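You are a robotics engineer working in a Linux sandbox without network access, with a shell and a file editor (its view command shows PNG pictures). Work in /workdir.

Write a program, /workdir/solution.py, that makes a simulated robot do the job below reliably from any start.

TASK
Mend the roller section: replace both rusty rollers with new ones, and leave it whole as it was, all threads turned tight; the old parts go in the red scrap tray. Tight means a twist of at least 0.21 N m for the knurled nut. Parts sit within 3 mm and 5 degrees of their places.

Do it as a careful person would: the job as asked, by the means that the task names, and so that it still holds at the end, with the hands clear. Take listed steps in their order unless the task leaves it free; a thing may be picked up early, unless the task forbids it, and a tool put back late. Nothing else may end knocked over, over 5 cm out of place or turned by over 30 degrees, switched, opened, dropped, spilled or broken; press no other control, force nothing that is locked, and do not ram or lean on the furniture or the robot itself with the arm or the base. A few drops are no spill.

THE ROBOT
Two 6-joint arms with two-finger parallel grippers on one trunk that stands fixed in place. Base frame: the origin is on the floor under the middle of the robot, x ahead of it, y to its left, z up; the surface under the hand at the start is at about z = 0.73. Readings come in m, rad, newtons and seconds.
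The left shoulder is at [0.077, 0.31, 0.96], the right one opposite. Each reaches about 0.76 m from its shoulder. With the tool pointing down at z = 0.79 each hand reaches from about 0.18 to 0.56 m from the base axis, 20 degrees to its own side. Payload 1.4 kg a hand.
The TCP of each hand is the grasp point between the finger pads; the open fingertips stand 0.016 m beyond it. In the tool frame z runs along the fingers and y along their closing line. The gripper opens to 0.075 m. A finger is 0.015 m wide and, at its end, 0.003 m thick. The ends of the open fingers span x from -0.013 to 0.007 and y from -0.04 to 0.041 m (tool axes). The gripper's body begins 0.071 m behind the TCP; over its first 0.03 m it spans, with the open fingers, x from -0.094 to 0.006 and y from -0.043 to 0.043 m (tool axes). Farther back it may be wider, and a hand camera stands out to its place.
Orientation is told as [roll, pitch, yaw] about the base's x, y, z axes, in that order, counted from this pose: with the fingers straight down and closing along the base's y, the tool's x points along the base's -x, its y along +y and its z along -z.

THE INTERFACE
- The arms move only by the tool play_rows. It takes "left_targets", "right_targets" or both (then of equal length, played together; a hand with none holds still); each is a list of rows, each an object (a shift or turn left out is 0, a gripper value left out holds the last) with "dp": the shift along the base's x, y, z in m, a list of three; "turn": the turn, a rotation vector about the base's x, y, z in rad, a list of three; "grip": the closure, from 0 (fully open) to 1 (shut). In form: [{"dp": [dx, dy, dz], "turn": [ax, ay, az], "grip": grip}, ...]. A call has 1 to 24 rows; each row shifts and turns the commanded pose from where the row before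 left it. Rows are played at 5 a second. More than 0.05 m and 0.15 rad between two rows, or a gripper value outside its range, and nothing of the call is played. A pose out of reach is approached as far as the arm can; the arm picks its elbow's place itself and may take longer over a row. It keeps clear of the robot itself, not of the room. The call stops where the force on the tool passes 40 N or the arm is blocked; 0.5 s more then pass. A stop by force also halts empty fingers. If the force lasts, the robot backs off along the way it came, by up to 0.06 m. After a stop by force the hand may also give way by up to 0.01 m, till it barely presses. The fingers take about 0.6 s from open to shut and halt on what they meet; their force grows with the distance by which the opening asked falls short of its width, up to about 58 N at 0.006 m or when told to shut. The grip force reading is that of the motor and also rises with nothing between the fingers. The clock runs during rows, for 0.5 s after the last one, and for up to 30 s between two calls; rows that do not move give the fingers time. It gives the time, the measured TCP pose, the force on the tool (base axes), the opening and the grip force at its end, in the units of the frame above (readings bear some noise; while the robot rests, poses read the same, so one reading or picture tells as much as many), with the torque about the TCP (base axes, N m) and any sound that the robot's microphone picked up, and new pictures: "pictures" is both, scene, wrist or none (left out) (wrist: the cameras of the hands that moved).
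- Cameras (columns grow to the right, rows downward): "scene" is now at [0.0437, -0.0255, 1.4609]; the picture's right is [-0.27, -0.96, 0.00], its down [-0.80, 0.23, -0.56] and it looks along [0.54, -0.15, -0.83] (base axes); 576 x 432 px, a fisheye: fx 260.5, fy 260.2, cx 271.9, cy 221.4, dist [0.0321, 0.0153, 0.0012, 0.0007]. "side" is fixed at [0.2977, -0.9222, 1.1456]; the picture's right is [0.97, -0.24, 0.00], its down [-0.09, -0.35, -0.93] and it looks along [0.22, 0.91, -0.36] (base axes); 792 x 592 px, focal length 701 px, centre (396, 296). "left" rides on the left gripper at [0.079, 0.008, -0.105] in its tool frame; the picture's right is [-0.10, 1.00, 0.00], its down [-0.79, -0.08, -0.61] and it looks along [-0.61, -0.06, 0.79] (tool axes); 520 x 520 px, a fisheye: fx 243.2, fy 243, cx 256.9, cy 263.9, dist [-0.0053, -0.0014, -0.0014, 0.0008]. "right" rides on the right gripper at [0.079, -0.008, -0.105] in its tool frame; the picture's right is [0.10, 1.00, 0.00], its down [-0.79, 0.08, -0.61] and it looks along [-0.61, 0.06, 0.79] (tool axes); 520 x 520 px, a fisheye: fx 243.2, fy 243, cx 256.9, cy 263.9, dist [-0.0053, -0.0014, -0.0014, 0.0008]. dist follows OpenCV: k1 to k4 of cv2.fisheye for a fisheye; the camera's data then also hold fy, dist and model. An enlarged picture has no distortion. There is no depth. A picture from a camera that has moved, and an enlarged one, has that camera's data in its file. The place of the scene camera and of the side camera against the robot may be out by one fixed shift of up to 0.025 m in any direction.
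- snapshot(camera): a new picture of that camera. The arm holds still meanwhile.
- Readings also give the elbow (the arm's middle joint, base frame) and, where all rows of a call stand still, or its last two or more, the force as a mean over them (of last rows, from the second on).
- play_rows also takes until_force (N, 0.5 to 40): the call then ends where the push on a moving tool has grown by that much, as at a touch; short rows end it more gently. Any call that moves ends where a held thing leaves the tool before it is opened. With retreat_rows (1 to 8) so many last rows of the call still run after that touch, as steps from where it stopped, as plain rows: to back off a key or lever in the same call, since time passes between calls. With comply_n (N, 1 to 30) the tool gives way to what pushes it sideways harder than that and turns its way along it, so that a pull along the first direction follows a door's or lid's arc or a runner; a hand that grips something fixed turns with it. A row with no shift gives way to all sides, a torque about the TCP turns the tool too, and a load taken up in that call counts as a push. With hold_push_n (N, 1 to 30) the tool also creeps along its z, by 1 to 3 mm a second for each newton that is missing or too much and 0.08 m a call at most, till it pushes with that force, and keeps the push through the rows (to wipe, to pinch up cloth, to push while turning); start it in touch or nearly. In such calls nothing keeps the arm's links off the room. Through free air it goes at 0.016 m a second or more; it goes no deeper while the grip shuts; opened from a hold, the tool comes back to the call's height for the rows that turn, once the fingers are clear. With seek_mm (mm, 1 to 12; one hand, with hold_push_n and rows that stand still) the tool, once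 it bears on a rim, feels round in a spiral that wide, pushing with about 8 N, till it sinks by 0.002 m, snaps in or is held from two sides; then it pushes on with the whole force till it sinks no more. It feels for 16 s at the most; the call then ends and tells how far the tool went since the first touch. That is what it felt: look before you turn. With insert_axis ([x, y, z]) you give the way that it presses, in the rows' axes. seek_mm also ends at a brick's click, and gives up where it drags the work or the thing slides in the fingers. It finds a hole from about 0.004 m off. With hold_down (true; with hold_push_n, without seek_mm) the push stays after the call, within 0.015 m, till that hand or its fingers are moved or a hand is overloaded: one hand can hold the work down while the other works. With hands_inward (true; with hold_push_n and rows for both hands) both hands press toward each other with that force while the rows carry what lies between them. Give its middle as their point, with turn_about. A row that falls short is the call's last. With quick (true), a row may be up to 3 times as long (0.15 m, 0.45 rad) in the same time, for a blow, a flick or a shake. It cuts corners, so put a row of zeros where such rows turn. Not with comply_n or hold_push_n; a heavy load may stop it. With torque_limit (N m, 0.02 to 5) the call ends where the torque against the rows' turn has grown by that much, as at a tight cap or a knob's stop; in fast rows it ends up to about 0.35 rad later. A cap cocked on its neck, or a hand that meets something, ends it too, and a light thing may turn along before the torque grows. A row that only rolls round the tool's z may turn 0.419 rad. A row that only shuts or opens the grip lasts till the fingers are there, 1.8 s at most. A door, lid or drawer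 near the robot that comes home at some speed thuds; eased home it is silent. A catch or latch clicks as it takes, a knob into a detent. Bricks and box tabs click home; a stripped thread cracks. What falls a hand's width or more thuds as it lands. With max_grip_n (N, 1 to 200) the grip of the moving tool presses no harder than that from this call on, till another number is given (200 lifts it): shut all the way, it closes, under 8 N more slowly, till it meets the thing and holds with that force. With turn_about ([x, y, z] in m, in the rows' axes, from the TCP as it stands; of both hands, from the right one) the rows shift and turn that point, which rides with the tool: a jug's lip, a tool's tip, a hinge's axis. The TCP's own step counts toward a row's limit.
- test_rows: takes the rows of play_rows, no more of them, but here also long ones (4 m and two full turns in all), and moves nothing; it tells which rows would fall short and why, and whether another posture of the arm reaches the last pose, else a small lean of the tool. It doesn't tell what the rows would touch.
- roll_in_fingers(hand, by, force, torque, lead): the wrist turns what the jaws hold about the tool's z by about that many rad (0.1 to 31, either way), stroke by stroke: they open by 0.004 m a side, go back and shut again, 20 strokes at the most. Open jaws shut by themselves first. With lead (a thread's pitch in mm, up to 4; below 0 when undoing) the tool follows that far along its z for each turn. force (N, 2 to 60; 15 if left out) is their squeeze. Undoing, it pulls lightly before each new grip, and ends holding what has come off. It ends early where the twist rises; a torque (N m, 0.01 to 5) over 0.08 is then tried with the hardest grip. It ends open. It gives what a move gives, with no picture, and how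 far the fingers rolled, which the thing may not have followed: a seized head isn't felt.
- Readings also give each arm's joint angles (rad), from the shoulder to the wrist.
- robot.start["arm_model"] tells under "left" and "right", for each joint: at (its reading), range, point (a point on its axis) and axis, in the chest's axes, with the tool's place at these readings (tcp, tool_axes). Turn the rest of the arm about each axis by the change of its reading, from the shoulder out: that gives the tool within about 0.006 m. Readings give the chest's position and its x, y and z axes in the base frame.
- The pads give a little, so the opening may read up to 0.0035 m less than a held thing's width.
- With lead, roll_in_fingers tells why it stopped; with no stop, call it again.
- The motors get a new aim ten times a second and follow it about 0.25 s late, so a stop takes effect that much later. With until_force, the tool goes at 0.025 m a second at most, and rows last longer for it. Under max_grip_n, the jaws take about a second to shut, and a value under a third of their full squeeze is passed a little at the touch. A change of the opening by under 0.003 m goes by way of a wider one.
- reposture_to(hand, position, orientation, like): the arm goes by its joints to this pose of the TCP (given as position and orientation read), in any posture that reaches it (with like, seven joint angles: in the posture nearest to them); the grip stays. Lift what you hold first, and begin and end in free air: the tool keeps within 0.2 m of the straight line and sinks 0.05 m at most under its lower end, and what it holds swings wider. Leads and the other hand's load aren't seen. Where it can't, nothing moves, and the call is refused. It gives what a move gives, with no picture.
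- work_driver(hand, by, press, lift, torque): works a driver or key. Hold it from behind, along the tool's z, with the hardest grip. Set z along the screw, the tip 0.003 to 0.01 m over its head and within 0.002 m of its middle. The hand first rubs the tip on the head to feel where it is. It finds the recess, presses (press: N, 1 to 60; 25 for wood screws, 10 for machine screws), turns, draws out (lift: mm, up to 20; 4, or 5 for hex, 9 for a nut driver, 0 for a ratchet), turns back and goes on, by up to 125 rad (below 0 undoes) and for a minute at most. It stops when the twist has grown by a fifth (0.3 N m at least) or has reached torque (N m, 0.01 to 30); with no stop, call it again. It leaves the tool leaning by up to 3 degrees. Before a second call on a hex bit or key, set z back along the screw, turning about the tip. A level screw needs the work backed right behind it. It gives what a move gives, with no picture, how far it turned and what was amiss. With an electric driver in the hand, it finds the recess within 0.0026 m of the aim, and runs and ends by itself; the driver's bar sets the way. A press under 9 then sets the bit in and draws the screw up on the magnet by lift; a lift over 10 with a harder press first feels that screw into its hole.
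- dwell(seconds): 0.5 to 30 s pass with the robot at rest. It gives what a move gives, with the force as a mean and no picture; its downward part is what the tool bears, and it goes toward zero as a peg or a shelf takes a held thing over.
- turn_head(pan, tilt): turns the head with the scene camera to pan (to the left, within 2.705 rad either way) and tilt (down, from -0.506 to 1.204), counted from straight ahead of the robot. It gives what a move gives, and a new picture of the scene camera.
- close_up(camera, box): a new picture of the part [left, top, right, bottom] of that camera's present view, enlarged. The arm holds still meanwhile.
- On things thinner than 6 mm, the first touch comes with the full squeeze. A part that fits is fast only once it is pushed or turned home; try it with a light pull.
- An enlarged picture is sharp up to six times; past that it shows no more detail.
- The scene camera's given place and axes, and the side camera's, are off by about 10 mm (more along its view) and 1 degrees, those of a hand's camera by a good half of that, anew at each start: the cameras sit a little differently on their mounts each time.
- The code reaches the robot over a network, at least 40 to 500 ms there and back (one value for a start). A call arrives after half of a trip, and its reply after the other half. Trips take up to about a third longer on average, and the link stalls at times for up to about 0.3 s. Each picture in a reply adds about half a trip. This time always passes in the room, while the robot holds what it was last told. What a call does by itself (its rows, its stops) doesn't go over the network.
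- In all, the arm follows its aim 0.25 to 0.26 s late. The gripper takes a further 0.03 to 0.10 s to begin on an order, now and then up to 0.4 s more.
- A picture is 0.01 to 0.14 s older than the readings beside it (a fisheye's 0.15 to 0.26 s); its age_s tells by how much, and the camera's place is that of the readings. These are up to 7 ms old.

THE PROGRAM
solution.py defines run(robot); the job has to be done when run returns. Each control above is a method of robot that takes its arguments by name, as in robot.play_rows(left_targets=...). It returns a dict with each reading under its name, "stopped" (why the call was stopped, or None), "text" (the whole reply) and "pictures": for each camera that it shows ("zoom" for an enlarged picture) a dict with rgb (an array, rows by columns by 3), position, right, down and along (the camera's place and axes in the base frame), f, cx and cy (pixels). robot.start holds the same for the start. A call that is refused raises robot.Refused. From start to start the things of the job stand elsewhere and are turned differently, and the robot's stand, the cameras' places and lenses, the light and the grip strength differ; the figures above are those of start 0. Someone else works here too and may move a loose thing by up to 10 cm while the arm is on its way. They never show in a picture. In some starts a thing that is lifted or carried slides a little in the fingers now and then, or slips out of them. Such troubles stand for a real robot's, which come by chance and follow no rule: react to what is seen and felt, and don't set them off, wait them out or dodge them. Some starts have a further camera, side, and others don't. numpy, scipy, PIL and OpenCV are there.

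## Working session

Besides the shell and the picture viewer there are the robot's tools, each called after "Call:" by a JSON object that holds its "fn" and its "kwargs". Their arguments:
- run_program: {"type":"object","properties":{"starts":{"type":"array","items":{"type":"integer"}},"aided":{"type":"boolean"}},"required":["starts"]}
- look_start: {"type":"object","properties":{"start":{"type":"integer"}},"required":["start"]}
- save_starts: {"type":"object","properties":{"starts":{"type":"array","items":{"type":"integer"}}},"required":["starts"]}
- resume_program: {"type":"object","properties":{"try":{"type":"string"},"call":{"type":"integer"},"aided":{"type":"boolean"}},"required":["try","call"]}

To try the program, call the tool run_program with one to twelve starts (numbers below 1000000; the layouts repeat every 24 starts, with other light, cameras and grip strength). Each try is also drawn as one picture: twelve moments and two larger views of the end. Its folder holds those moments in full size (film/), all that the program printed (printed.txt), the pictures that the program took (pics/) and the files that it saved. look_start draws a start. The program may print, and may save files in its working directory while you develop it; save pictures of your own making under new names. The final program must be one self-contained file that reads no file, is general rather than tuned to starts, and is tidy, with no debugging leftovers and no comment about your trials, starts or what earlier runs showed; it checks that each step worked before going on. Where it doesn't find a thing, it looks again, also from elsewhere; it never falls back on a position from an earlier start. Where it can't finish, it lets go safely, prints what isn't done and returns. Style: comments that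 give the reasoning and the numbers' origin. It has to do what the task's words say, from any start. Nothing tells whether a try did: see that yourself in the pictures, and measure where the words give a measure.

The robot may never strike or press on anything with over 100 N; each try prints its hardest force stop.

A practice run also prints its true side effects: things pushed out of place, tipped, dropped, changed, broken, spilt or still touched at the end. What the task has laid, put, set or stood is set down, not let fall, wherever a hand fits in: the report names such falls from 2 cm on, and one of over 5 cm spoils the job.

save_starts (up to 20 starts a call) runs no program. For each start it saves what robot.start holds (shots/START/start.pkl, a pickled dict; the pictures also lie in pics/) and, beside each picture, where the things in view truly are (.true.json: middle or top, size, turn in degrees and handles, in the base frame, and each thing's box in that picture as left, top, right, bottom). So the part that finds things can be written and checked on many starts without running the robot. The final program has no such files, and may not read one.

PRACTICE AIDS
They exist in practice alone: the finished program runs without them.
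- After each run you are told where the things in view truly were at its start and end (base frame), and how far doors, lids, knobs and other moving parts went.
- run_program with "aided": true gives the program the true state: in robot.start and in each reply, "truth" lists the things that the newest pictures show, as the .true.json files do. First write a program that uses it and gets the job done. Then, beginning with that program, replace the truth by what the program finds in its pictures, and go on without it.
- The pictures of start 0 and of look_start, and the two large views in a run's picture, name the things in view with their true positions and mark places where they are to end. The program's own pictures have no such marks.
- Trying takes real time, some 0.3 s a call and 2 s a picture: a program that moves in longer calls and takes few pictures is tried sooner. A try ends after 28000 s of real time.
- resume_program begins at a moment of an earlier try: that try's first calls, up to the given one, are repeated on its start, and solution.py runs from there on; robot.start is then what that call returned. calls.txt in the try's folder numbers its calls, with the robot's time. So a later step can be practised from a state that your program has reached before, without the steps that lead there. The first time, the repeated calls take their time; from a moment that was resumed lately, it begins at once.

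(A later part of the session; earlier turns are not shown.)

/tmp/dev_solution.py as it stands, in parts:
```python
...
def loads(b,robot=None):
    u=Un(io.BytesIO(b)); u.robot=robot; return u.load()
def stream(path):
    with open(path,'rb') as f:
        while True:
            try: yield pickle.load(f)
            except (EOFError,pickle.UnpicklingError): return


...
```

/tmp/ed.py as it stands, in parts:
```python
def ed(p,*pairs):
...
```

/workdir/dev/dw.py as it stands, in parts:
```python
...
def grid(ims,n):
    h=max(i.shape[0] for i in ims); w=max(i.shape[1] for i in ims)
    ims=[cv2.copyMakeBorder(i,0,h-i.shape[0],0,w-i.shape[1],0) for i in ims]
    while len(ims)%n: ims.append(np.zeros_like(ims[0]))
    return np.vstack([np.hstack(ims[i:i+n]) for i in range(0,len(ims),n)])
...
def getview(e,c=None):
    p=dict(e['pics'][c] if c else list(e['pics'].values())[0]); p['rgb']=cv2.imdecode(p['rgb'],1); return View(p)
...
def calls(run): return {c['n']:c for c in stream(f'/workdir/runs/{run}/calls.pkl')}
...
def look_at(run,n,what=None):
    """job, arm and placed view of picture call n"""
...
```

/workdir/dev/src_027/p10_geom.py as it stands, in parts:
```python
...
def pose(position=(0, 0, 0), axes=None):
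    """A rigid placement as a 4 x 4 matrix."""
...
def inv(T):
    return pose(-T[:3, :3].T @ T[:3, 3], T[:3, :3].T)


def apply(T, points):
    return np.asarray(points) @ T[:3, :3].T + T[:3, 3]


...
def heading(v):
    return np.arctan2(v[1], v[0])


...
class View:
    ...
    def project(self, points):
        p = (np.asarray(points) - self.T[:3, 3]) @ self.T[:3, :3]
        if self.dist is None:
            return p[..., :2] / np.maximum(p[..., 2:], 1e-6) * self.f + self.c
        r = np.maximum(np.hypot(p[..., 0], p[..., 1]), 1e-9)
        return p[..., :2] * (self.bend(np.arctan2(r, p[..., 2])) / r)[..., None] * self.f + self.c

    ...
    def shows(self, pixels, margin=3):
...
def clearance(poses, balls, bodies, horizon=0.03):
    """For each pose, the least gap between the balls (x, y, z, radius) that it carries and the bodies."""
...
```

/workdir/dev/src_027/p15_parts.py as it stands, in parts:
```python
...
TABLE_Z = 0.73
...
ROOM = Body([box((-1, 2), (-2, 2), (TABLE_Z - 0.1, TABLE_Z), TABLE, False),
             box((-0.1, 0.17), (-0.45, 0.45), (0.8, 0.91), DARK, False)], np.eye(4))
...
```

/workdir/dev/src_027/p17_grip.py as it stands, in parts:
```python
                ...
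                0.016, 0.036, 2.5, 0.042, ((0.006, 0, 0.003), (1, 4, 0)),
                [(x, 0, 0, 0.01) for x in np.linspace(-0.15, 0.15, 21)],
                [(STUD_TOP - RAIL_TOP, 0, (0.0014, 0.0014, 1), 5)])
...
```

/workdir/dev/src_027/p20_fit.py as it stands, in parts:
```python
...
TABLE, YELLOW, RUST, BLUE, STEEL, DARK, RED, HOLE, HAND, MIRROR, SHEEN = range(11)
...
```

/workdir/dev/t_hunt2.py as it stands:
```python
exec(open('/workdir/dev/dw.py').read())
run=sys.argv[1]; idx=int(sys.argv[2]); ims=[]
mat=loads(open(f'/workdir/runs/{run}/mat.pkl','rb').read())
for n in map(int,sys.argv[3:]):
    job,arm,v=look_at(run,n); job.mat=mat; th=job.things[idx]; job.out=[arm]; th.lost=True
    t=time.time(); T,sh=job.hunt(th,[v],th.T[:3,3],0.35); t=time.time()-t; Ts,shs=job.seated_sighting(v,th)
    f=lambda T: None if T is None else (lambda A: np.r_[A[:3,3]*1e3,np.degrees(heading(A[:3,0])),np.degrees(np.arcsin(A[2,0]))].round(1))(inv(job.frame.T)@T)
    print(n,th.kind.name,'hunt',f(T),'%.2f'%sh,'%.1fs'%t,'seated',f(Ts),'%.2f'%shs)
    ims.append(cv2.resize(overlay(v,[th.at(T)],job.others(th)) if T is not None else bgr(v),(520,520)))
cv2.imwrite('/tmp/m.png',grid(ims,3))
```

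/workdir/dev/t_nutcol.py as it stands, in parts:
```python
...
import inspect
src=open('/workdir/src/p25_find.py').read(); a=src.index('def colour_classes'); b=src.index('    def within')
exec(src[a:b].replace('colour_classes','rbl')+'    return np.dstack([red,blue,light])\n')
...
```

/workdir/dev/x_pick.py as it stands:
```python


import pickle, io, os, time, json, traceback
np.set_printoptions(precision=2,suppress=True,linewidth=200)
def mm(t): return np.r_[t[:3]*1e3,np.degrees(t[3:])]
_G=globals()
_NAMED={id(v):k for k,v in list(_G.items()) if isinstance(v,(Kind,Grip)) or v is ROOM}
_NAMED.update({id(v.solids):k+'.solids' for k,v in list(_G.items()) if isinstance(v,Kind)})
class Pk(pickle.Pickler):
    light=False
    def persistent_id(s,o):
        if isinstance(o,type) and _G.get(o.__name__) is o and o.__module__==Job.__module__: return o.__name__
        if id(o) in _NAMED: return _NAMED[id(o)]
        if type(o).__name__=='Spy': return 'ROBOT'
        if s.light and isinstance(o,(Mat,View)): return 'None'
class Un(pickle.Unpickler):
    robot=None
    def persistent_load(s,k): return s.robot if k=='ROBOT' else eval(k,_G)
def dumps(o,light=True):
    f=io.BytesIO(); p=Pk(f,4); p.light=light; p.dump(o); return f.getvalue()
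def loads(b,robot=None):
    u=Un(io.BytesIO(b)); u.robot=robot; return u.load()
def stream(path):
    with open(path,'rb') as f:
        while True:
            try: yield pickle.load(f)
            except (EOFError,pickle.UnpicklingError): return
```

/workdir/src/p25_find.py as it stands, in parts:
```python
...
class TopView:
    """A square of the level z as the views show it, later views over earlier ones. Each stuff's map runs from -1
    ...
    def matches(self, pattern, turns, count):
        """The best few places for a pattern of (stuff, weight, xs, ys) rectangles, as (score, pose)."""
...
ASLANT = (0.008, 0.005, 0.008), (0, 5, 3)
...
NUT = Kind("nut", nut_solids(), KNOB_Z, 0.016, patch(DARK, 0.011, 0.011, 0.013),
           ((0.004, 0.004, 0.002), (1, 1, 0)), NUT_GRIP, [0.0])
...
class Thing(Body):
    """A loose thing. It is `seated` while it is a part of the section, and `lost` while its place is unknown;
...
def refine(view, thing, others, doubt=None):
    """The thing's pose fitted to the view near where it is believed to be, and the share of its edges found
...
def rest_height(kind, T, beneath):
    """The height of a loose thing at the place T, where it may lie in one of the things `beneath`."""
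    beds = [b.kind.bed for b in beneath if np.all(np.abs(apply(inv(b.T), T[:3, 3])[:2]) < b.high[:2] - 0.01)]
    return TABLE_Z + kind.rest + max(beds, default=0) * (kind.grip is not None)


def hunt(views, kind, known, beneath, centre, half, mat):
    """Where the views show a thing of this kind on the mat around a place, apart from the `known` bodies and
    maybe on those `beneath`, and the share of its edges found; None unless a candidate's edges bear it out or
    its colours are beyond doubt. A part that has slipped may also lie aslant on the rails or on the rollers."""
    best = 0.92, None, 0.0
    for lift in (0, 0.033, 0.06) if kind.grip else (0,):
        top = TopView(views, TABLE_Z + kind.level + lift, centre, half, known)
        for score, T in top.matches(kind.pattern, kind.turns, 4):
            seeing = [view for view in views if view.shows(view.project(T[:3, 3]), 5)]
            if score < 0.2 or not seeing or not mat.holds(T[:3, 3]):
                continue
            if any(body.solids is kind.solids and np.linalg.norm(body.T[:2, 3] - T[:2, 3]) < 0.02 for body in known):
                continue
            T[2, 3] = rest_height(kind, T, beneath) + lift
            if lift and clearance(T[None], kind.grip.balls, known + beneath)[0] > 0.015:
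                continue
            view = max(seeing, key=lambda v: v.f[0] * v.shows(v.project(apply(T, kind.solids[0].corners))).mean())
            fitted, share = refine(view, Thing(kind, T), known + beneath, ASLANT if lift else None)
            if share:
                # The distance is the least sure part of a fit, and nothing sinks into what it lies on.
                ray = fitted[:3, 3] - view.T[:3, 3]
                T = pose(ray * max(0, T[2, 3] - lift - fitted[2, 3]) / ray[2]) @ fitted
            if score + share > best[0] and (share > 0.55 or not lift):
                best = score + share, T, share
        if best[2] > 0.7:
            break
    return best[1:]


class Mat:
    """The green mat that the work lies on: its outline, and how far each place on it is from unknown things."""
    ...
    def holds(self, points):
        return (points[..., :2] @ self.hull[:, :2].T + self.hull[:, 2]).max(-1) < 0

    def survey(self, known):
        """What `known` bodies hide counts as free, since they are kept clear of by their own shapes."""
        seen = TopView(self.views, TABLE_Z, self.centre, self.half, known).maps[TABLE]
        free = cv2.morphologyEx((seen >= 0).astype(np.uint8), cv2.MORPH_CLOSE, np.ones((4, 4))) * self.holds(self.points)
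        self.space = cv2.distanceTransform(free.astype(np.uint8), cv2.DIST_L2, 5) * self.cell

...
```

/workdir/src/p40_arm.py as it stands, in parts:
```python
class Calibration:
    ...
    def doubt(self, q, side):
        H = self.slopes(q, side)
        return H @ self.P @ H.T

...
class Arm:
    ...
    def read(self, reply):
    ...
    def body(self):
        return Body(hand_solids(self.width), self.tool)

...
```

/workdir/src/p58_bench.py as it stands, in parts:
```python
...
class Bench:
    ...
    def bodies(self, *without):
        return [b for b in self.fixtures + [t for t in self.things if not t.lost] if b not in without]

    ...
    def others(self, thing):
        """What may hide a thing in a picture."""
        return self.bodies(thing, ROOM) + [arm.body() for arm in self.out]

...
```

View /tmp/m70.png

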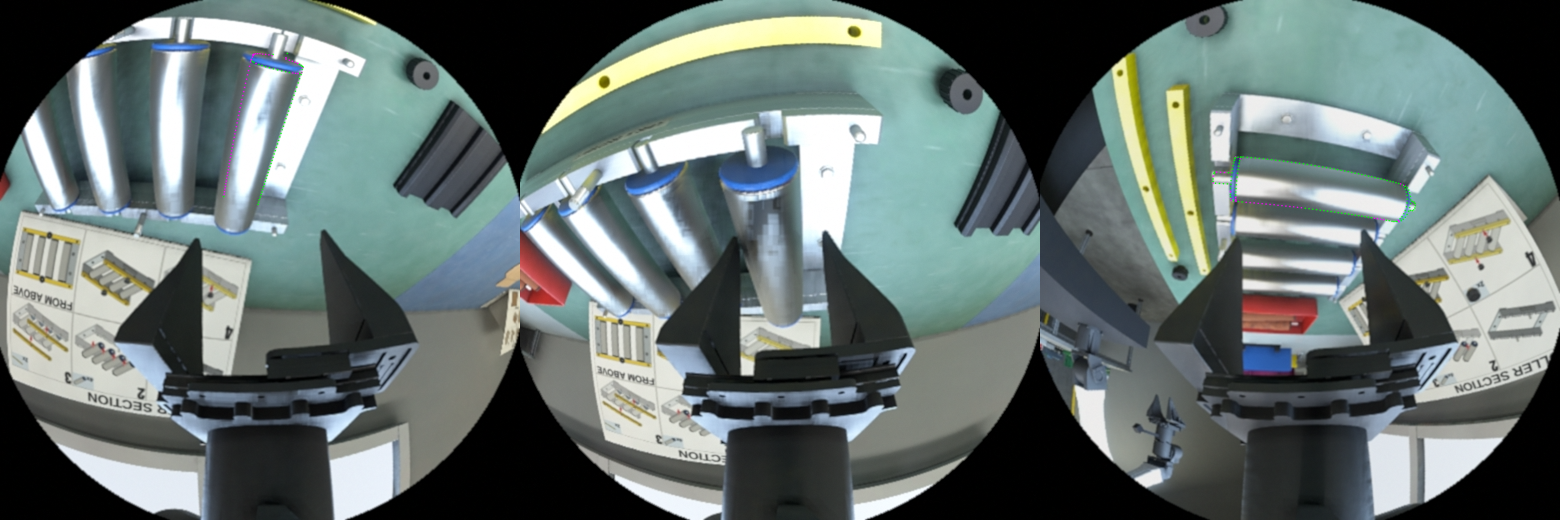

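```bash
cd /workdir; cat > /tmp/t.py <<'E'
exec(open('/workdir/dev/dw.py').read())
run='027_start70'; idx=10
mat=loads(open(f'/workdir/runs/{run}/mat.pkl','rb').read()); ims=[]
for n in (316,318):
    job,arm,v=look_at(run,n); job.mat=mat; th=job.things[idx]; job.out=[arm]; th.lost=True; kind=th.kind
    beneath=job.beneath(th); known=[b for b in job.others(th) if b not in beneath]
    f=lambda T: (lambda A: np.r_[A[:3,3]*1e3,np.degrees(heading(A[:3,0])),np.degrees(np.arcsin(A[2,0]))].round(1))(inv(job.frame.T)@T)
    for lift in (0,0.033,0.06):
        t=time.time(); top=TopView([v],TABLE_Z+kind.level+lift,job.frame.T[:3,3],0.25,known); t1=time.time()
        M=top.matches(kind.pattern,kind.turns,4); print('times',t1-t,time.time()-t1)
        ims.append(np.uint8(np.dstack([top.maps[BLUE],top.maps[STEEL],top.maps[STEEL]])*127+128))
        for score,T in M:
            T[2,3]=rest_height(kind,T,beneath)+lift
            fitted,share=refine(v,Thing(kind,T),known+beneath,ASLANT if lift else None)
            print(n,lift,'%.2f'%score,f(T),'clr %.3f'%clearance(T[None], kind.grip.balls, known + beneath)[0],'->',f(fitted),'%.2f'%share)
    T=job.frame.T@pose((0.002,0.098,0.055)); fitted,share=refine(v,Thing(kind,T),known+beneath,ASLANT); print('from truth',f(fitted),share)
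cv2.imwrite('/tmp/m.png',cv2.resize(grid(ims,3),None,fx=2,fy=2))
E
python3 /tmp/t.py
```

```text
times 0.21459507942199707 1.0442962646484375
316 0 0.93 [  3.3  98.   20.  176.4   0. ] clr -0.012 -> [  9.8 104.9  21.9 179.7  -1.1] 0.46
316 0 0.41 [ -9.  129.9  20.  164.4   0. ] clr -0.008 -> [ -9.7 121.   17.5 165.5  -0.6] 0.00
316 0 0.37 [-62.8 107.5  20.  164.4   0. ] clr -0.026 -> [-62.2 113.2  21.  165.4  -0.2] 0.00
316 0 0.32 [188.7 181.4  20.   20.4  -0. ] clr -0.006 -> [188.7 181.4  20.   20.4  -0. ] 0.00
times 0.16371417045593262 1.0487534999847412
316 0.033 0.71 [-38.7  93.7  53.    4.4  -0. ] clr -0.017 -> [-25.7  97.8  52.1   1.3  -5.6] 0.00
316 0.033 0.40 [-68.9 121.5  53.  148.4   0. ] clr -0.017 -> [-73.  119.4  47.7 146.3   2.6] 0.00
316 0.033 0.33 [-19.8 -24.1  53.  172.4   0. ] clr -0.032 -> [-13.4 -22.4  55.4 173.8   0.2] 0.59
316 0.033 0.33 [-110.8  111.2   53.   112.4   -0. ] clr -0.017 -> [-111.4  113.4   53.   111.2   -0.3] 0.00
times 0.13841557502746582 1.024855136871338
316 0.06 0.70 [-52.7  99.6  80.    0.4  -0. ] clr 0.010 -> [-41.8  90.   85.1  -1.    4.1] 0.00
316 0.06 0.52 [234.6 195.7  80.   88.4  -0. ] clr 0.016 -> [234.1 187.9  76.4  89.1  -2.5] 0.00
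316 0.06 0.46 [-25.9  -8.2  80.    4.4  -0. ] clr -0.011 -> [-37.6 -12.5  75.2   1.5   1.7] 0.35
316 0.06 0.46 [-26.3  43.8  80.    4.4  -0. ] clr -0.004 -> [-24.1  38.   69.6  -0.4  -3.3] 0.00
from truth [ 2.6 97.3 53.9  0.  -0.4] 0.5284395391561341
times 0.2349395751953125 1.0639336109161377
318 0 0.67 [-14.9 117.9  20.  156.4   0. ] clr -0.010 -> [-10.4 119.9  23.7 154.5  -0. ] 0.00
318 0 0.45 [-4.6 80.  20.  32.4 -0. ] clr -0.014 -> [-4.1 79.1 20.8 31.7  0.5] 0.00
318 0 0.43 [-29.4 183.8  20.   72.4  -0. ] clr -0.004 -> [-34.1 189.1  18.3  71.    1.4] 0.00
318 0 0.42 [ -3.1 146.   20.   12.4  -0. ] clr -0.012 -> [  9.8 139.7  24.9  16.2  -2.5] 0.00
times 0.17597484588623047 1.0572714805603027
318 0.033 0.43 [-32.9 115.8  53.  160.4   0. ] clr -0.017 -> [-51.2 121.1  46.8 162.8   2.2] 0.00
318 0.033 0.36 [-42.6  81.7  53.   36.4  -0. ] clr -0.020 -> [-50.1  77.7  56.1  32.    6.9] 0.00
318 0.033 0.36 [-61.4 183.6  53.   76.4  -0. ] clr -0.012 -> [-61.2 192.2  46.3  72.8   1.8] 0.00
318 0.033 0.35 [-17.9  -8.1  53.    4.4  -0. ] clr -0.017 -> [-7.4 -9.5 61.   4.1  2.3] 0.37
times 0.16141748428344727 1.0778934955596924
318 0.06 0.91 [  75.7 -229.4   80.     4.4   -0. ] clr 0.014 -> [  81.9 -227.8   81.3    4.8   -2.4] 0.00
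318 0.06 0.46 [-39.7 -40.3  80.  176.4   0. ] clr -0.005 -> [-20.8 -33.1  65.3 174.8  -3.8] 0.00
318 0.06 0.45 [-86.9 125.4  80.  156.4   0. ] clr -0.003 -> [-83.3 128.4  80.6 159.4  -6.4] 0.00
318 0.06 0.41 [   7.5 -208.    80.   140.4    0. ] clr 0.014 -> [   6.8 -208.7   84.8  140.6    0.6] 0.00
from truth [-0.8 97.3 56.2 -0.3 -0.5] 0.7248482838603838
```

View /tmp/m.png

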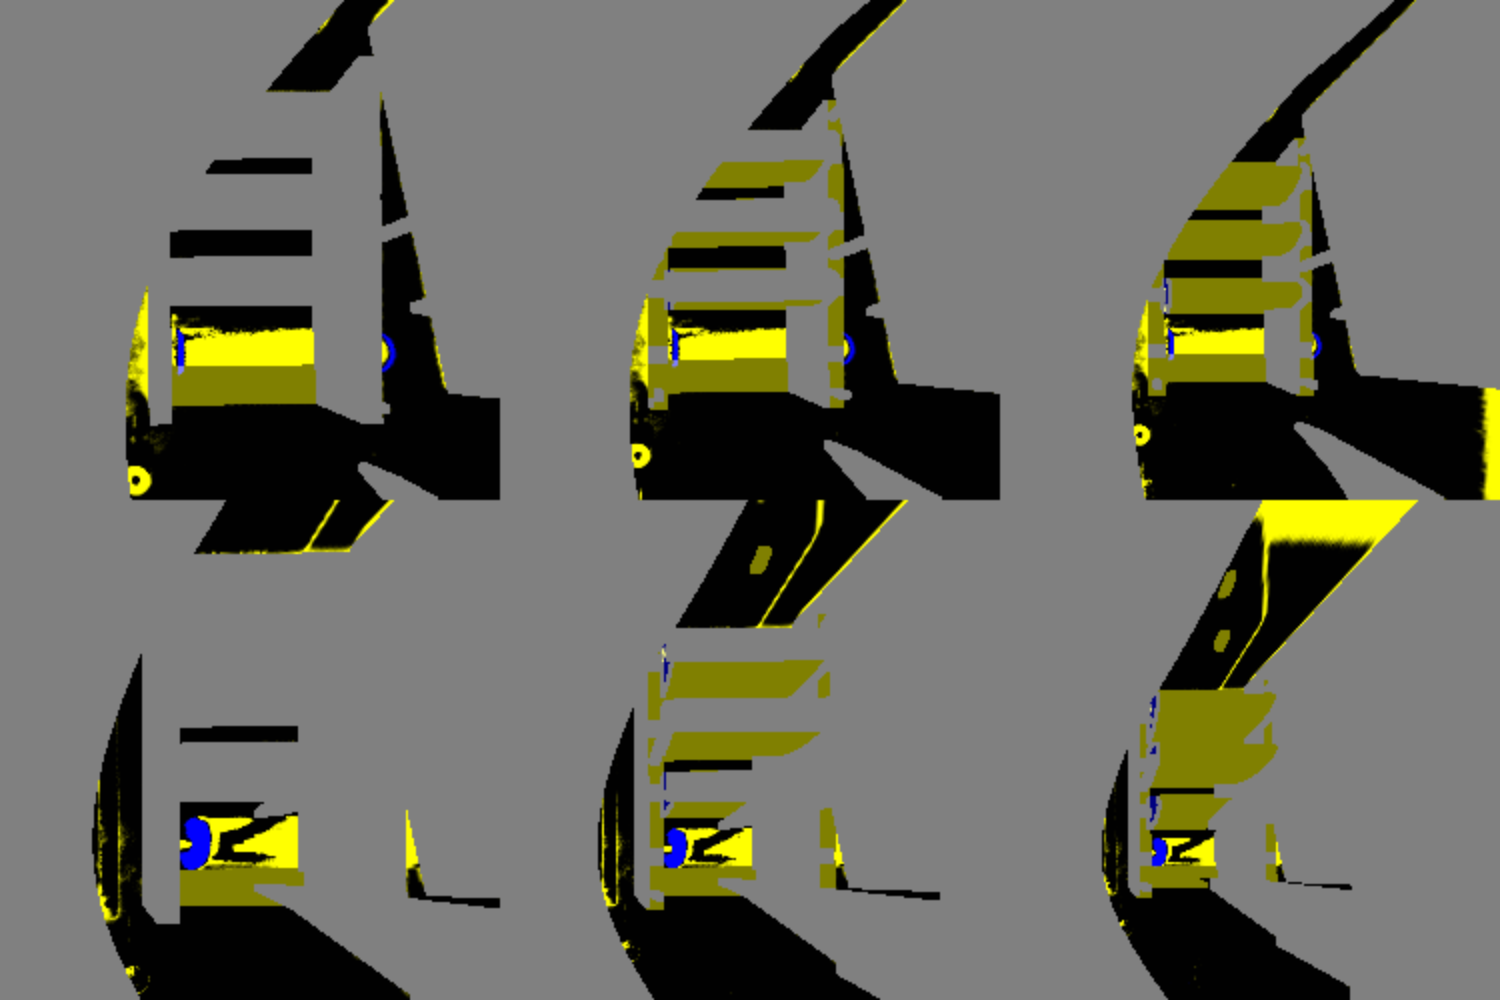

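```bash
cd /workdir; for f in $(grep -l "held thing left" runs/*/out.txt); do echo $f; grep -B3 -A9 "SETBACK.*held thing left" $f | grep -v "look\|dab" | cut -c1-170; done | head -120; ls runs | cut -d_ -f1 | uniq -c | tail -12
```

```text
runs/010_start0/out.txt
[106 360]    ! play_rows None [("right joints allow a turn about the tool's z of", [0.349, -1.047])]
[107 364]    ! play_rows None [("right joints allow a turn about the tool's z of", [1.047, -0.175])]
[108 367]    ! play_rows stopped in row 14 (right hand): the held thing left the tool; the commanded pose is now the measured one [("right joints allow a turn about the t
[108 367] SETBACK stopped in row 14 (right hand): the held thing left the tool; the commanded pose is now the measured one
[109 369]    ! play_rows None [("right joints allow a turn about the tool's z of", [2.269, -1.745])]
[110 372]    ! play_rows None [("right joints allow a turn about the tool's z of", [2.269, -1.745])]
[110 372]  turn[r lean35 win110]
[111 374]    ! play_rows None [("right joints allow a turn about the tool's z of", [2.094, -2.094])]
[112 374]    ! snapshot None [('taken', '')]
[113 377]    ! play_rows None [("right joints allow a turn about the tool's z of", [2.094, -2.094])]
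[114 380]    ! play_rows None [("right joints allow a turn about the tool's z of", [2.094, -2.094])]
[114 380]  reach True [ 0.1 -0.2  1.5  0.1 -0.1 -0.1]
runs/017_start1/out.txt
[28 82]  reach True [-1.2  0.9  0.3 -0.1  0.  -0.3]
[47 109] probe 28.3:0.12/0.11 28.3:0.19/0.17 28.3:0.27/0.23 28.3:0.50/0.37 28.3:0.49/0.42 28.3:0.61/0.50 28.3:0.67/0.66 28.3:0.69/0.68 28.3:0.80/0.71
[49 114]    ! stopped in row 11 (right hand): the held thing left the tool; the commanded pose is now the measured one [('stopped in row 11 (right hand)', 'the held thing
[49 114] SETBACK stopped in row 11 (right hand): the held thing left the tool; the commanded pose is now th
[49 114] Traceback (most recent call last):
  File "solution.py", line 2083, in run
    if 'extra' in _G: extra(job)
                      ~~~~~^^^^^
  File "solution.py", line 2099, in extra
    w.swing(w.last); probe(); w.swing(w.last); w.stroke(w.first); w.swing(w.last); w.stroke(w.first); w.swing(w.last); probe()
                                               ~~~~~~~~^^^^^^^^^
  File "solution.py", line 1995, in <lambda>
    f=getattr(cls,name); h=lambda *a,**k:g(f,*a,**k); h.__name__=name; setattr(cls,name,h)
runs/019_start4/out.txt
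[87 294]   stroke 6.09 w 29.1 G 53.8 Tz 0.01 F [0.5, -0.2, 1.0] at [-0.5 -1.   8.2]
[91 300]   pull False 1.8 mm 2 N; 17.6 mm 3 N;
[93 306]    ! stopped in row 8 (right hand): the held thing left the tool; the commanded pose is now the measured one [('stopped in row 8 (right hand)', 'the held thing l
[93 306] SETBACK stopped in row 8 (right hand): the held thing left the tool; the commanded pose is now the
[93 306] Traceback (most recent call last):
  File "solution.py", line 2122, in run
    if 'extra' in _G: extra(job)
                      ~~~~~^^^^^
  File "solution.py", line 2132, in extra
    w.turns=0; w.undo(); job.check_grasp(arm)
               ~~~~~~^^
  File "solution.py", line 1357, in undo
    self.stroke(self.last)
runs/022_start10/out.txt
[156 471]  reach True [-0.1  0.1  1.   0.3 -0.4  0.2]
[158 475]    ! stopped in row 11 (left hand): the held thing left the tool; the commanded pose is now the measured one [('stopped in row 11 (left hand)', 'the held thing 
[158 475] SETBACK stopped in row 11 (left hand): the held thing left the tool; the commanded pose is now the
[163 484]  SEARCH bar
[166 491]  found [ 93.3   0.2  58.8 -90.    0.1] err [ 0.3  0.6 -0.2] yaw -90.0 tilt(true) 0.0
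[166 491]  plan bar[l off11 p-38 t-0]
[169 501]   locate bar 78 [93.3  1.9 59.  89.9  0.1] moved [-1.2  1.2  0.1  0.   0.  -0.1] err [ 0.4  2.3 -0. ] yaw 89.9 tilt(true) 0.0
[170 507]  reach True [-0.1 -0.8  1.2 -0.1 -0.1  0.2]
[174 512]   grasp bar 97 w 15.7 [91.3  2.9 96.7 89.8  0.4] slid [-0.1  0.2  0.1  0.3  0.  -0.1] err [1.1 1.9 0.7] yaw 89.8 tilt(true) 1.0
runs/024_start28/out.txt
[132 492]  reach True [-2.9 -0.7 -1.6 -0.2  0.1  0.1]
[134 496]    ! stopped in row 9 (right hand): the held thing left the tool; the commanded pose is now the measured one [('stopped in row 9 (right hand)', 'the held thing 
[134 496] SETBACK stopped in row 9 (right hand): the held thing left the tool; the commanded pose is now the
[136 499]  SEARCH bar
[140 505]  found [93.6 -0.3 58.  89.8 -0.1] err [ 0.6 -0.3 -1. ] yaw 89.8 tilt(true) 0.0
[140 505]  plan bar[r off-10 p24 t-18]
[142 539]   locate bar 77 [93.6 -1.4 57.6 89.9 -0.1] moved [-0.  -1.1 -0.4  0.  -0.   0. ] err [ 0.6 -1.4 -1.4] yaw 89.9 tilt(true) 0.0
[144 546]  reach True [ 0.6 -0.4  0.6 -0.  -0.1  0. ]
[146 550]    ! stopped in row 11 (right hand): the held thing left the tool; the commanded pose is now the measured one [('stopped in row 11 (right hand)', 'the held thin
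[146 550] SETBACK stopped in row 11 (right hand): the held thing left the tool; the commanded pose is now th
[154 563]  SEARCH bar
[157 570]  found [93.5 -0.3 59.4 89.7 -0. ] err [ 0.5 -0.3  0.4] yaw 89.7 tilt(true) 0.0
[157 570]  plan bar[r off3 p0 t20]
[159 605]   locate bar 96 [93.7  0.2 58.2 89.7 -0. ] moved [ 0.3  0.5 -1.3 -0.   0.   0.1] err [ 0.7  0.2 -0.8] yaw 89.7 tilt(true) 0.0
[161 612]  reach True [ 0.6  1.2  0.6 -0.1 -0.1  0.1]
[163 616]    ! stopped in row 8 (right hand): the held thing left the tool; the commanded pose is now the measured one [('stopped in row 8 (right hand)', 'the held thing 
[163 616] SETBACK stopped in row 8 (right hand): the held thing left the tool; the commanded pose is now the
[170 628]  SEARCH bar
[173 635]  found [92.7 -0.2 58.8 90.   0.1] err [-0.3 -0.2 -0.2] yaw 90.0 tilt(true) 0.0
[173 635]  plan bar[r off-16 p44 t-18]
[175 671]   locate bar 83 [ 93.   -0.1  58.5 -90.    0.1] moved [ 0.3  0.1 -0.3  0.   0.   0. ] err [-0.  -0.1 -0.5] yaw -90.0 tilt(true) 0.0
[177 678]  reach True [ 0.8 -0.5  0.5  0.1  0.2 -0.1]
[178 679] SETBACK the fingers did not close on the bar
[181 684]  plan bar[r off-80 p24 t-17]
--
[195 778]   locate bar 100 [ 94.3  -0.6  58.  -90.    0. ] moved [ 0.7 -0.2 -0.1  0.   0.  -0. ] err [ 0.3 -0.6 -1. ] yaw -90.0 tilt(true) 0.0
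[199 791]  reach True [-1.   0.3 -1.3 -0.1  0.2  0. ]
[201 795]    ! stopped in row 10 (right hand): the held thing left the tool; the commanded pose is now the measured one [('stopped in row 10 (right hand)', 'the held thin
[201 795] SETBACK stopped in row 10 (right hand): the held thing left the tool; the commanded pose is now th
[203 797]  SEARCH bar
[207 805]  found [93.4 -0.6 58.6 89.9 -0. ] err [ 0.4 -0.6 -0.4] yaw 89.9 tilt(true) 0.0
[207 805]  plan bar[r off-10 p24 t-18]
[209 841]   locate bar 78 [93.2 -1.9 58.2 89.9 -0.1] moved [-0.2 -1.3 -0.4 -0.   0.   0. ] err [ 0.2 -1.9 -0.8] yaw 89.9 tilt(true) 0.0
[210 844]  reach True [ 0.  -0.6 -1.1 -0.2  0.3  0.1]
[212 849]    ! stopped in row 11 (right hand): the held thing left the tool; the commanded pose is now the measured one [('stopped in row 11 (right hand)', 'the held thin
[212 849] SETBACK stopped in row 11 (right hand): the held thing left the tool; the commanded pose is now th
[218 860]  SEARCH bar
[220 865]  found [93.3 -0.3 57.9 89.9 -0.1] err [-0.7 -0.3 -1.1] yaw 89.9 tilt(true) 0.0
[220 865]  plan bar[r off-76 p12 t-18]
[222 899]   locate bar 89 [94.1 -0.9 57.1 89.8 -0.2] moved [ 0.7 -0.6 -0.8 -0.1  0.  -0. ] err [ 0.1 -0.9 -1.9] yaw 89.8 tilt(true) 0.0
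[225 908]  reach True [-0.6  0.2 -0.1 -0.1  0.  -0.1]
[227 913]    ! stopped in row 11 (right hand): the held thing left the tool; the commanded pose is now the measured one [('stopped in row 11 (right hand)', 'the held thin
[227 913] SETBACK stopped in row 11 (right hand): the held thing left the tool; the commanded pose is now th
[227 913] GIVEUP take the nuts off stopped in row 11 (right hand): the held thing left the tool; the commanded pose is now the measured one
runs/024_start52/out.txt
[182 765]  reach True [-1.8  0.1  0.1 -0.3  0.4  0.1]
[184 769]    ! stopped in row 11 (right hand): the held thing left the tool; the commanded pose is now the measured one [('stopped in row 11 (right hand)', 'the held thin
[184 769] SETBACK stopped in row 11 (right hand): the held thing left the tool; the commanded pose is now th
[186 772]  SEARCH bar
[190 778]  found [93.1 -0.1 58.7 90.  -0.1] err [ 0.1 -0.1 -0.3] yaw 90.0 tilt(true) 0.0
[190 778]  plan bar[r off-76 p12 t-18]
[192 809]   locate bar 85 [93.4 -0.9 58.1 89.8 -0.1] moved [ 0.3 -0.8 -0.6 -0.1 -0.  -0.1] err [ 0.4 -0.9 -0.9] yaw 89.8 tilt(true) 0.0
[193 813]  reach True [-1.  -1.  -0.4 -0.2 -0.   0. ]
[194 814] SETBACK the fingers did not close on the bar
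[194 814] GIVEUP take the nuts off the fingers did not close on the bar
runs/025_start28/out.txt
[159 616]  reach True [-0.8 -0.1 -0.5  0.   0.3 -0. ]
[161 621]    ! stopped in row 10 (right hand): the held thing left the tool; the commanded pose is now the measured one [('stopped in row 10 (right hand)', 'the held thin
[161 621] SETBACK stopped in row 10 (right hand): the held thing left the tool; the commanded pose is now th
[167 632]  SEARCH bar
[169 638]  found [93.2 -0.1 58.8 90.   0. ] err [ 0.2 -0.1 -0.2] yaw 90.0 tilt(true) 0.0
[169 638]  plan bar[r off3 p0 t20]
[172 674]   locate bar 98 [93.6  0.5 58.1 89.9 -0.1] moved [ 0.4  0.5 -0.7 -0.1 -0.  -0. ] err [ 0.6  0.5 -0.9] yaw 89.9 tilt(true) 0.0
[173 678]  reach True [-0.8 -0.5 -0.7 -0.2  0.3  0. ]
[175 683]    ! stopped in row 7 (right hand): the held thing left the tool; the commanded pose is now the measured one [('stopped in row 7 (right hand)', 'the held thing 
[175 683] SETBACK stopped in row 7 (right hand): the held thing left the tool; the commanded pose is now the
[180 689]  SEARCH bar
[183 696]  found [93.7 -0.4 58.7 89.8  0. ] err [ 0.7 -0.4 -0.3] yaw 89.8 tilt(true) 0.0
      1 016
      2 017
      2 018
      2 019
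      2 020
      4 021
      2 022
     12 023
      6 024
      5 025
      4 026
     12 027
```

```bash
cd /workdir; python3 - <<'E'
exec(open('/workdir/dev/ed.py').read())
ed('src/p25_find.py',
('def hunt(views, kind, known, beneath, centre, half, mat):','    return best[1:]\n'),
'''def candidates(views, kind, lift, known, beneath, centre, half, mat):
    """Where the views show the colours of a thing that lies `lift` above the mat, as (score, pose, the best view)."""
    top = TopView(views, TABLE_Z + kind.level + lift, centre, half, known)
    for score, T in top.matches(kind.pattern, kind.turns, 4):
        seeing = [view for view in views if view.shows(view.project(T[:3, 3]), 5)]
        T[2, 3] = rest_height(kind, T, beneath) + lift
        if score < 0.2 or not seeing or not mat.holds(T[:3, 3]):
            continue
        if any(body.solids is kind.solids and np.linalg.norm(body.T[:2, 3] - T[:2, 3]) < 0.02 for body in known):
            continue
        if lift and clearance(T[None], kind.grip.balls, known + beneath)[0] > 0.015:
            continue
        view = max(seeing, key=lambda v: v.f[0] * v.shows(v.project(apply(T, kind.solids[0].corners))).mean())
        # What bears a long thing also hides where its ends are.
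        for slide in (0, -0.035, 0.035) if lift and kind is not NUT else (0,):
            yield score, T @ pose(slide * X), view


def hunt(views, kind, known, beneath, centre, half, mat):
    """Where the views show a thing of this kind on the mat around a place, apart from the `known` bodies and
    maybe on those `beneath`, and the share of its edges found; None unless a candidate's edges bear it out or
    its colours are beyond doubt. A part that has slipped may also lie aslant on the rails or on the rollers."""
    best = 0.92, None, 0.0
    for lift in (0, 0.033, 0.06) if kind.grip else (0,):
        for score, T, view in candidates(views, kind, lift, known, beneath, centre, half, mat):
            fitted, share = refine(view, Thing(kind, T), known + beneath, ASLANT if lift else None)
            if share and lift:
                fitted, share = refine(view, Thing(kind, fitted), known + beneath, ASLANT)
            if share:
                # The distance is the least sure part of a fit, and nothing sinks into what it lies on.
                ray = fitted[:3, 3] - view.T[:3, 3]
                T = pose(ray * max(0, T[2, 3] - lift - fitted[2, 3]) / ray[2]) @ fitted
            if kind.grip and clearance(T[None], kind.grip.balls[np.abs(kind.grip.balls[:, 0]) != 0], known)[0] < -0.008:
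                continue
            if score + share > best[0] and (share > 0.5 or not lift):
                best = score + share, T, share
        if best[2] > 0.7:
            break
    return best[1:]
''')
E
cat dev/ed.py; grep -n "return best\[1:\]" src/p25_find.py
```

```text
def ed(p,*pairs):
    p='/workdir/'+p; s=open(p).read()
    for a,b in zip(pairs[::2],pairs[1::2]):
        if isinstance(a,tuple):
            i=s.index(a[0]); j=s.index(a[1],i) if a[1] else len(s); s=s[:i]+b+s[j:]
        else:
            assert s.count(a)==1,(p,s.count(a),a[:60]); s=s.replace(a,b)
    open(p,'w').write(s)
202:    return best[1:]
203:    return best[1:]
```

```bash
cd /workdir; python3 - <<'E'
exec(open('/workdir/dev/ed.py').read())
ed('src/p25_find.py',"    return best[1:]\n    return best[1:]\n","    return best[1:]\n",
"clearance(T[None], kind.grip.balls[np.abs(kind.grip.balls[:, 0]) != 0], known)[0] < -0.008","clearance(T[None], kind.grip.balls, known)[0] < -0.009")
ed('src/p17_grip.py',"np.linspace(-0.15, 0.15, 21)","np.linspace(-0.15, 0.15, 20)")
E
python3 dev/t_hunt2.py 027_start70 10 316 318 322; python3 dev/t_hunt2.py 027_start58 11 25 27 29 31 33; grep -n "SEARCH\|GIVEUP" runs/027_start58/out.txt | head; cat dev/t_mat.py
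```

```text
316 new roller hunt [  7.9 105.   21.7   0.2  -1.1] 0.47 6.5s seated None 0.00
318 new roller hunt None 0.00 6.0s seated None 0.00
322 new roller hunt [ 2.6 99.7 55.2 -1.1 -1.7] 0.76 4.5s seated None 0.00
25 new roller hunt [130.  139.5  47.7  79.6  -3.1] 0.62 5.6s seated None 0.00
27 new roller hunt None 0.00 5.0s seated None 0.00
29 new roller hunt None 0.00 7.2s seated None 0.00
31 new roller hunt [127.1 140.1  47.   78.5  -2. ] 0.80 3.7s seated None 0.00
17:[25 101]  SEARCH new roller
29:[59 219] GIVEUP finding the parts a new roller could not be found
exec(open('/workdir/dev/dw.py').read())
ims=[]
for run in sys.argv[1:]:
    C=calls(run); ck=[c for c in stream(f'/workdir/runs/{run}/check.pkl') if c['step']==1][0]; job=loads(ck['job'])
    ns=[n for n in C if C[n]['name']=='turn_head' and n<ck['n']][-1]
    views=[getview(C[n]) for n in range(ns,ns+4)]
    for v in views: v.T=job.scene_fix@v.T
    top=TopView(views,TABLE_Z,job.MIDDLE,job.HALF)
    mat=Mat(views,job.MIDDLE,job.HALF,job.frame.T) if Mat.__init__.__code__.co_argcount>4 else Mat(views,job.MIDDLE,job.HALF); mat.survey(job.bodies(ROOM))
    im=np.zeros(top.points.shape[:2]+(3,),np.uint8); im[...,1]=(top.maps[TABLE]>0)*130; im[...,2]=mat.holds(top.points)*120; im[...,0]=np.clip(mat.space*4000,0,255)
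    im=np.ascontiguousarray(im.transpose(1,0,2)[::-1,::-1]); cv2.putText(im,run[-7:],(5,15),0,0.5,(255,255,255)); ims.append(im)
cv2.imwrite('/tmp/m.png',grid(ims,4))Traceback (most recent call last):
  File "/workdir/dev/t_hunt2.py", line 5, in <module>
    job,arm,v=look_at(run,n); job.mat=mat; th=job.things[idx]; job.out=[arm]; th.lost=True
              ~~~~~~~^^^^^^^
  File "<string>", line 54, in look_at
IndexError: list index out of range
```

```bash
cd /workdir; python3 - <<'E'
exec(open('/workdir/dev/ed.py').read())
ed('src/p25_find.py',"            if kind.grip and clearance(T[None], kind.grip.balls, known)[0] < -0.009:\n",
"            if kind.grip and clearance(T[None], spine, known)[0] < -0.0045:\n",
"    best = 0.92, None, 0.0\n","""    best = 0.92, None, 0.0
    # A part's axis passes through nothing thicker than a stud.
    spine = np.outer(np.linspace(-1, 1, 80), (kind.grip.span if kind.grip else 0, 0, 0, 0))
""")
ed('src/p17_grip.py',"np.linspace(-0.15, 0.15, 20)","np.linspace(-0.15, 0.15, 21)")
E
python3 dev/t_hunt2.py 027_start70 10 316 318 ; python3 dev/t_hunt2.py 027_start58 11 25 27 31; sed -n 2,8p runs/027_start58/out.txt
```

```text
316 new roller hunt None 0.00 6.8s seated None 0.00
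318 new roller hunt None 0.00 6.0s seated None 0.00
25 new roller hunt [130.  139.5  47.7  79.6  -3.1] 0.62 5.8s seated None 0.00
27 new roller hunt None 0.00 4.9s seated None 0.00
31 new roller hunt [127.1 140.1  47.   78.5  -2. ] 0.80 3.5s seated None 0.00
[9 20]  frame [460.78 382.59 730.  ] 44.2 leaflet [array([221.2, -36.5,  -0. ,   6. ,  -0. ])]
[9 20]    scrap tray [ -30.1 -334.6   -0.    -0.1    0. ] 
[9 20]    cradle LOST err [  29.3 -320.   -10. ] yaw 0.0 tilt(true) 0.0
[9 20]    new roller [-156.9  102.6   20.   -81.6   -0.3] err [-0.3  0.5  0. ] yaw 0.4 tilt(true) 0.0
[9 20]    new roller LOST err [  0.4 -35.  -44. ] yaw 0.0 tilt(true) 0.0
[9 20] STEP 1 calibrate cpu 19
[12 52]   look r placed 0.77 [ 18.4 -16.9 -13.2  -4.3   0.5  -0.4]
```

View /tmp/m.png

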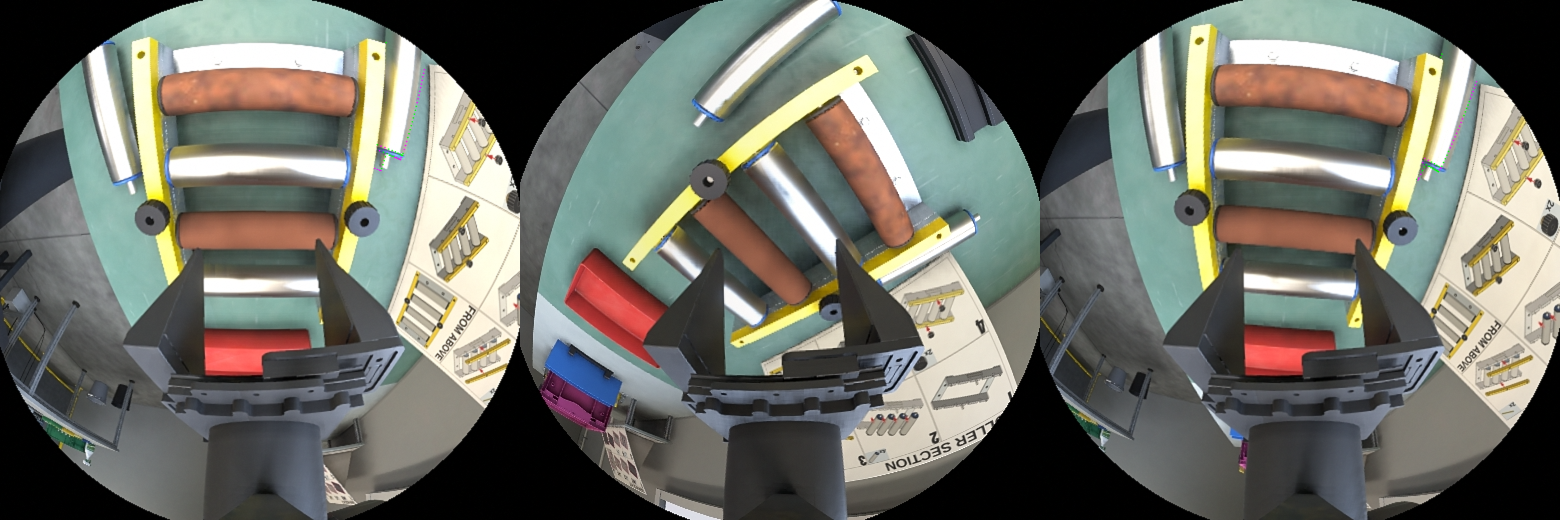

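```bash
cd /workdir; python3 - <<'E'
exec(open('/workdir/dev/ed.py').read())
ed('src/p25_find.py',"            if kind.grip and clearance(T[None], spine, known)[0] < -0.0045:\n                continue\n            if score + share > best[0] and (share > 0.5 or not lift):\n",
"            if score + share > best[0] and (share > 0.5 or not lift) and can_lie(kind, T, known, beneath):\n",
"""    # A part's axis passes through nothing thicker than a stud.
    spine = np.outer(np.linspace(-1, 1, 80), (kind.grip.span if kind.grip else 0, 0, 0, 0))
""","",
"def candidates(",'''def can_lie(kind, T, known, beneath):
    """Whether a part could rest so: its axis passes through nothing thicker than a stud, and something is close
    under each of its halves."""
    if kind.grip is None:
        return True
    spine, balls = np.outer(np.linspace(-1, 1, 80), (kind.grip.span, 0, 0, 0)), kind.grip.balls
    sunk = (pose(-0.008 * Z) @ T)[None]
    return clearance(T[None], spine, known)[0] > -0.0045 and all(
        clearance(sunk, balls[side * balls[:, 0] >= 0], [ROOM, *known, *beneath])[0] < 0 for side in (-1, 1))


def candidates(''')
s=open('dev/dw.py').read()
if 'def newmat' not in s: open('dev/dw.py','a').write('''
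def newmat(run):
    C=calls(run); ck=[c for c in stream(f'/workdir/runs/{run}/check.pkl') if c['step']==1][0]; job=loads(ck['job'])
    ns=[n for n in C if C[n]['name']=='turn_head' and n<ck['n']][-1]
    views=[getview(C[n]) for n in range(ns,ns+4)]
    for v in views: v.T=job.scene_fix@v.T
    mat=Mat(views,job.MIDDLE,job.HALF); mat.survey(job.bodies(ROOM)); return mat
''')
E
sed -i 's|^mat=loads.*|mat=newmat(run)|' dev/t_hunt2.py
python3 dev/t_hunt2.py 027_start70 10 316 318 322 ; python3 dev/t_hunt2.py 027_start58 11 25 27 29 31; sed -n 150,215p src/p25_find.py
```

```text
316 new roller hunt None 0.00 6.6s seated None 0.00
318 new roller hunt None 0.00 6.1s seated None 0.00
322 new roller hunt [ 2.6 99.7 55.2 -1.1 -1.7] 0.76 4.5s seated None 0.00
25 new roller hunt [145.7 135.4  20.   84.7  -1.1] 0.96 1.8s seated None 0.00
27 new roller hunt [150.7 136.8  20.  -84.2   0.3] 0.62 5.7s seated None 0.00
29 new roller hunt [ -0.2 -90.5  71.8   0.6   0.9] 0.52 7.3s seated None 0.00
31 new roller hunt [145.1 135.8  20.   86.8   0.7] 0.97 1.8s seated None 0.00
    root = spread(*doubt, thing.T) if doubt else np.hstack([spread(*thing.kind.doubt, thing.T),
                                                            spread((0.003, 0.003, 0.0005), 0)[:, :3]])
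    motion, share, _ = fit(view, [thing], others, thing.T[:3, 3], root)
    T = motion @ thing.T
    # Gleam can spoil a thing's colour and a like background its edges, so either may make up for the other.
    return T, share if share > 0.35 and share + 0.7 * colour_share(view, thing.at(T), others) > 0.8 else 0.0


def rest_height(kind, T, beneath):
    """The height of a loose thing at the place T, where it may lie in one of the things `beneath`."""
    beds = [b.kind.bed for b in beneath if np.all(np.abs(apply(inv(b.T), T[:3, 3])[:2]) < b.high[:2] - 0.01)]
    return TABLE_Z + kind.rest + max(beds, default=0) * (kind.grip is not None)


def can_lie(kind, T, known, beneath):
    """Whether a part could rest so: its axis passes through nothing thicker than a stud, and something is close
    under each of its halves."""
    if kind.grip is None:
        return True
    spine, balls = np.outer(np.linspace(-1, 1, 80), (kind.grip.span, 0, 0, 0)), kind.grip.balls
    sunk = (pose(-0.008 * Z) @ T)[None]
    return clearance(T[None], spine, known)[0] > -0.0045 and all(
        clearance(sunk, balls[side * balls[:, 0] >= 0], [ROOM, *known, *beneath])[0] < 0 for side in (-1, 1))


def candidates(views, kind, lift, known, beneath, centre, half, mat):
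    """Where the views show the colours of a thing that lies `lift` above the mat, as (score, pose, the best view)."""
    top = TopView(views, TABLE_Z + kind.level + lift, centre, half, known)
    for score, T in top.matches(kind.pattern, kind.turns, 4):
        seeing = [view for view in views if view.shows(view.project(T[:3, 3]), 5)]
        T[2, 3] = rest_height(kind, T, beneath) + lift
        if score < 0.2 or not seeing or not mat.holds(T[:3, 3]):
            continue
        if any(body.solids is kind.solids and np.linalg.norm(body.T[:2, 3] - T[:2, 3]) < 0.02 for body in known):
            continue
        if lift and clearance(T[None], kind.grip.balls, known + beneath)[0] > 0.015:
            continue
        view = max(seeing, key=lambda v: v.f[0] * v.shows(v.project(apply(T, kind.solids[0].corners))).mean())
        # What bears a long thing also hides where its ends are.
        for slide in (0, -0.035, 0.035) if lift and kind is not NUT else (0,):
            yield score, T @ pose(slide * X), view


def hunt(views, kind, known, beneath, centre, half, mat):
    """Where the views show a thing of this kind on the mat around a place, apart from the `known` bodies and
    maybe on those `beneath`, and the share of its edges found; None unless a candidate's edges bear it out or
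    its colours are beyond doubt. A part that has slipped may also lie aslant on the rails or on the rollers."""
    best = 0.92, None, 0.0
    for lift in (0, 0.033, 0.06) if kind.grip else (0,):
        for score, T, view in candidates(views, kind, lift, known, beneath, centre, half, mat):
            fitted, share = refine(view, Thing(kind, T), known + beneath, ASLANT if lift else None)
            if share and lift:
                fitted, share = refine(view, Thing(kind, fitted), known + beneath, ASLANT)
            if share:
                # The distance is the least sure part of a fit, and nothing sinks into what it lies on.
                ray = fitted[:3, 3] - view.T[:3, 3]
                T = pose(ray * max(0, T[2, 3] - lift - fitted[2, 3]) / ray[2]) @ fitted
            if score + share > best[0] and (share > 0.5 or not lift) and can_lie(kind, T, known, beneath):
                best = score + share, T, share
        if best[2] > 0.7:
            break
    return best[1:]


class Mat:
    """The green mat that the work lies on: its outline, and how far each place on it is from unknown things."""
```

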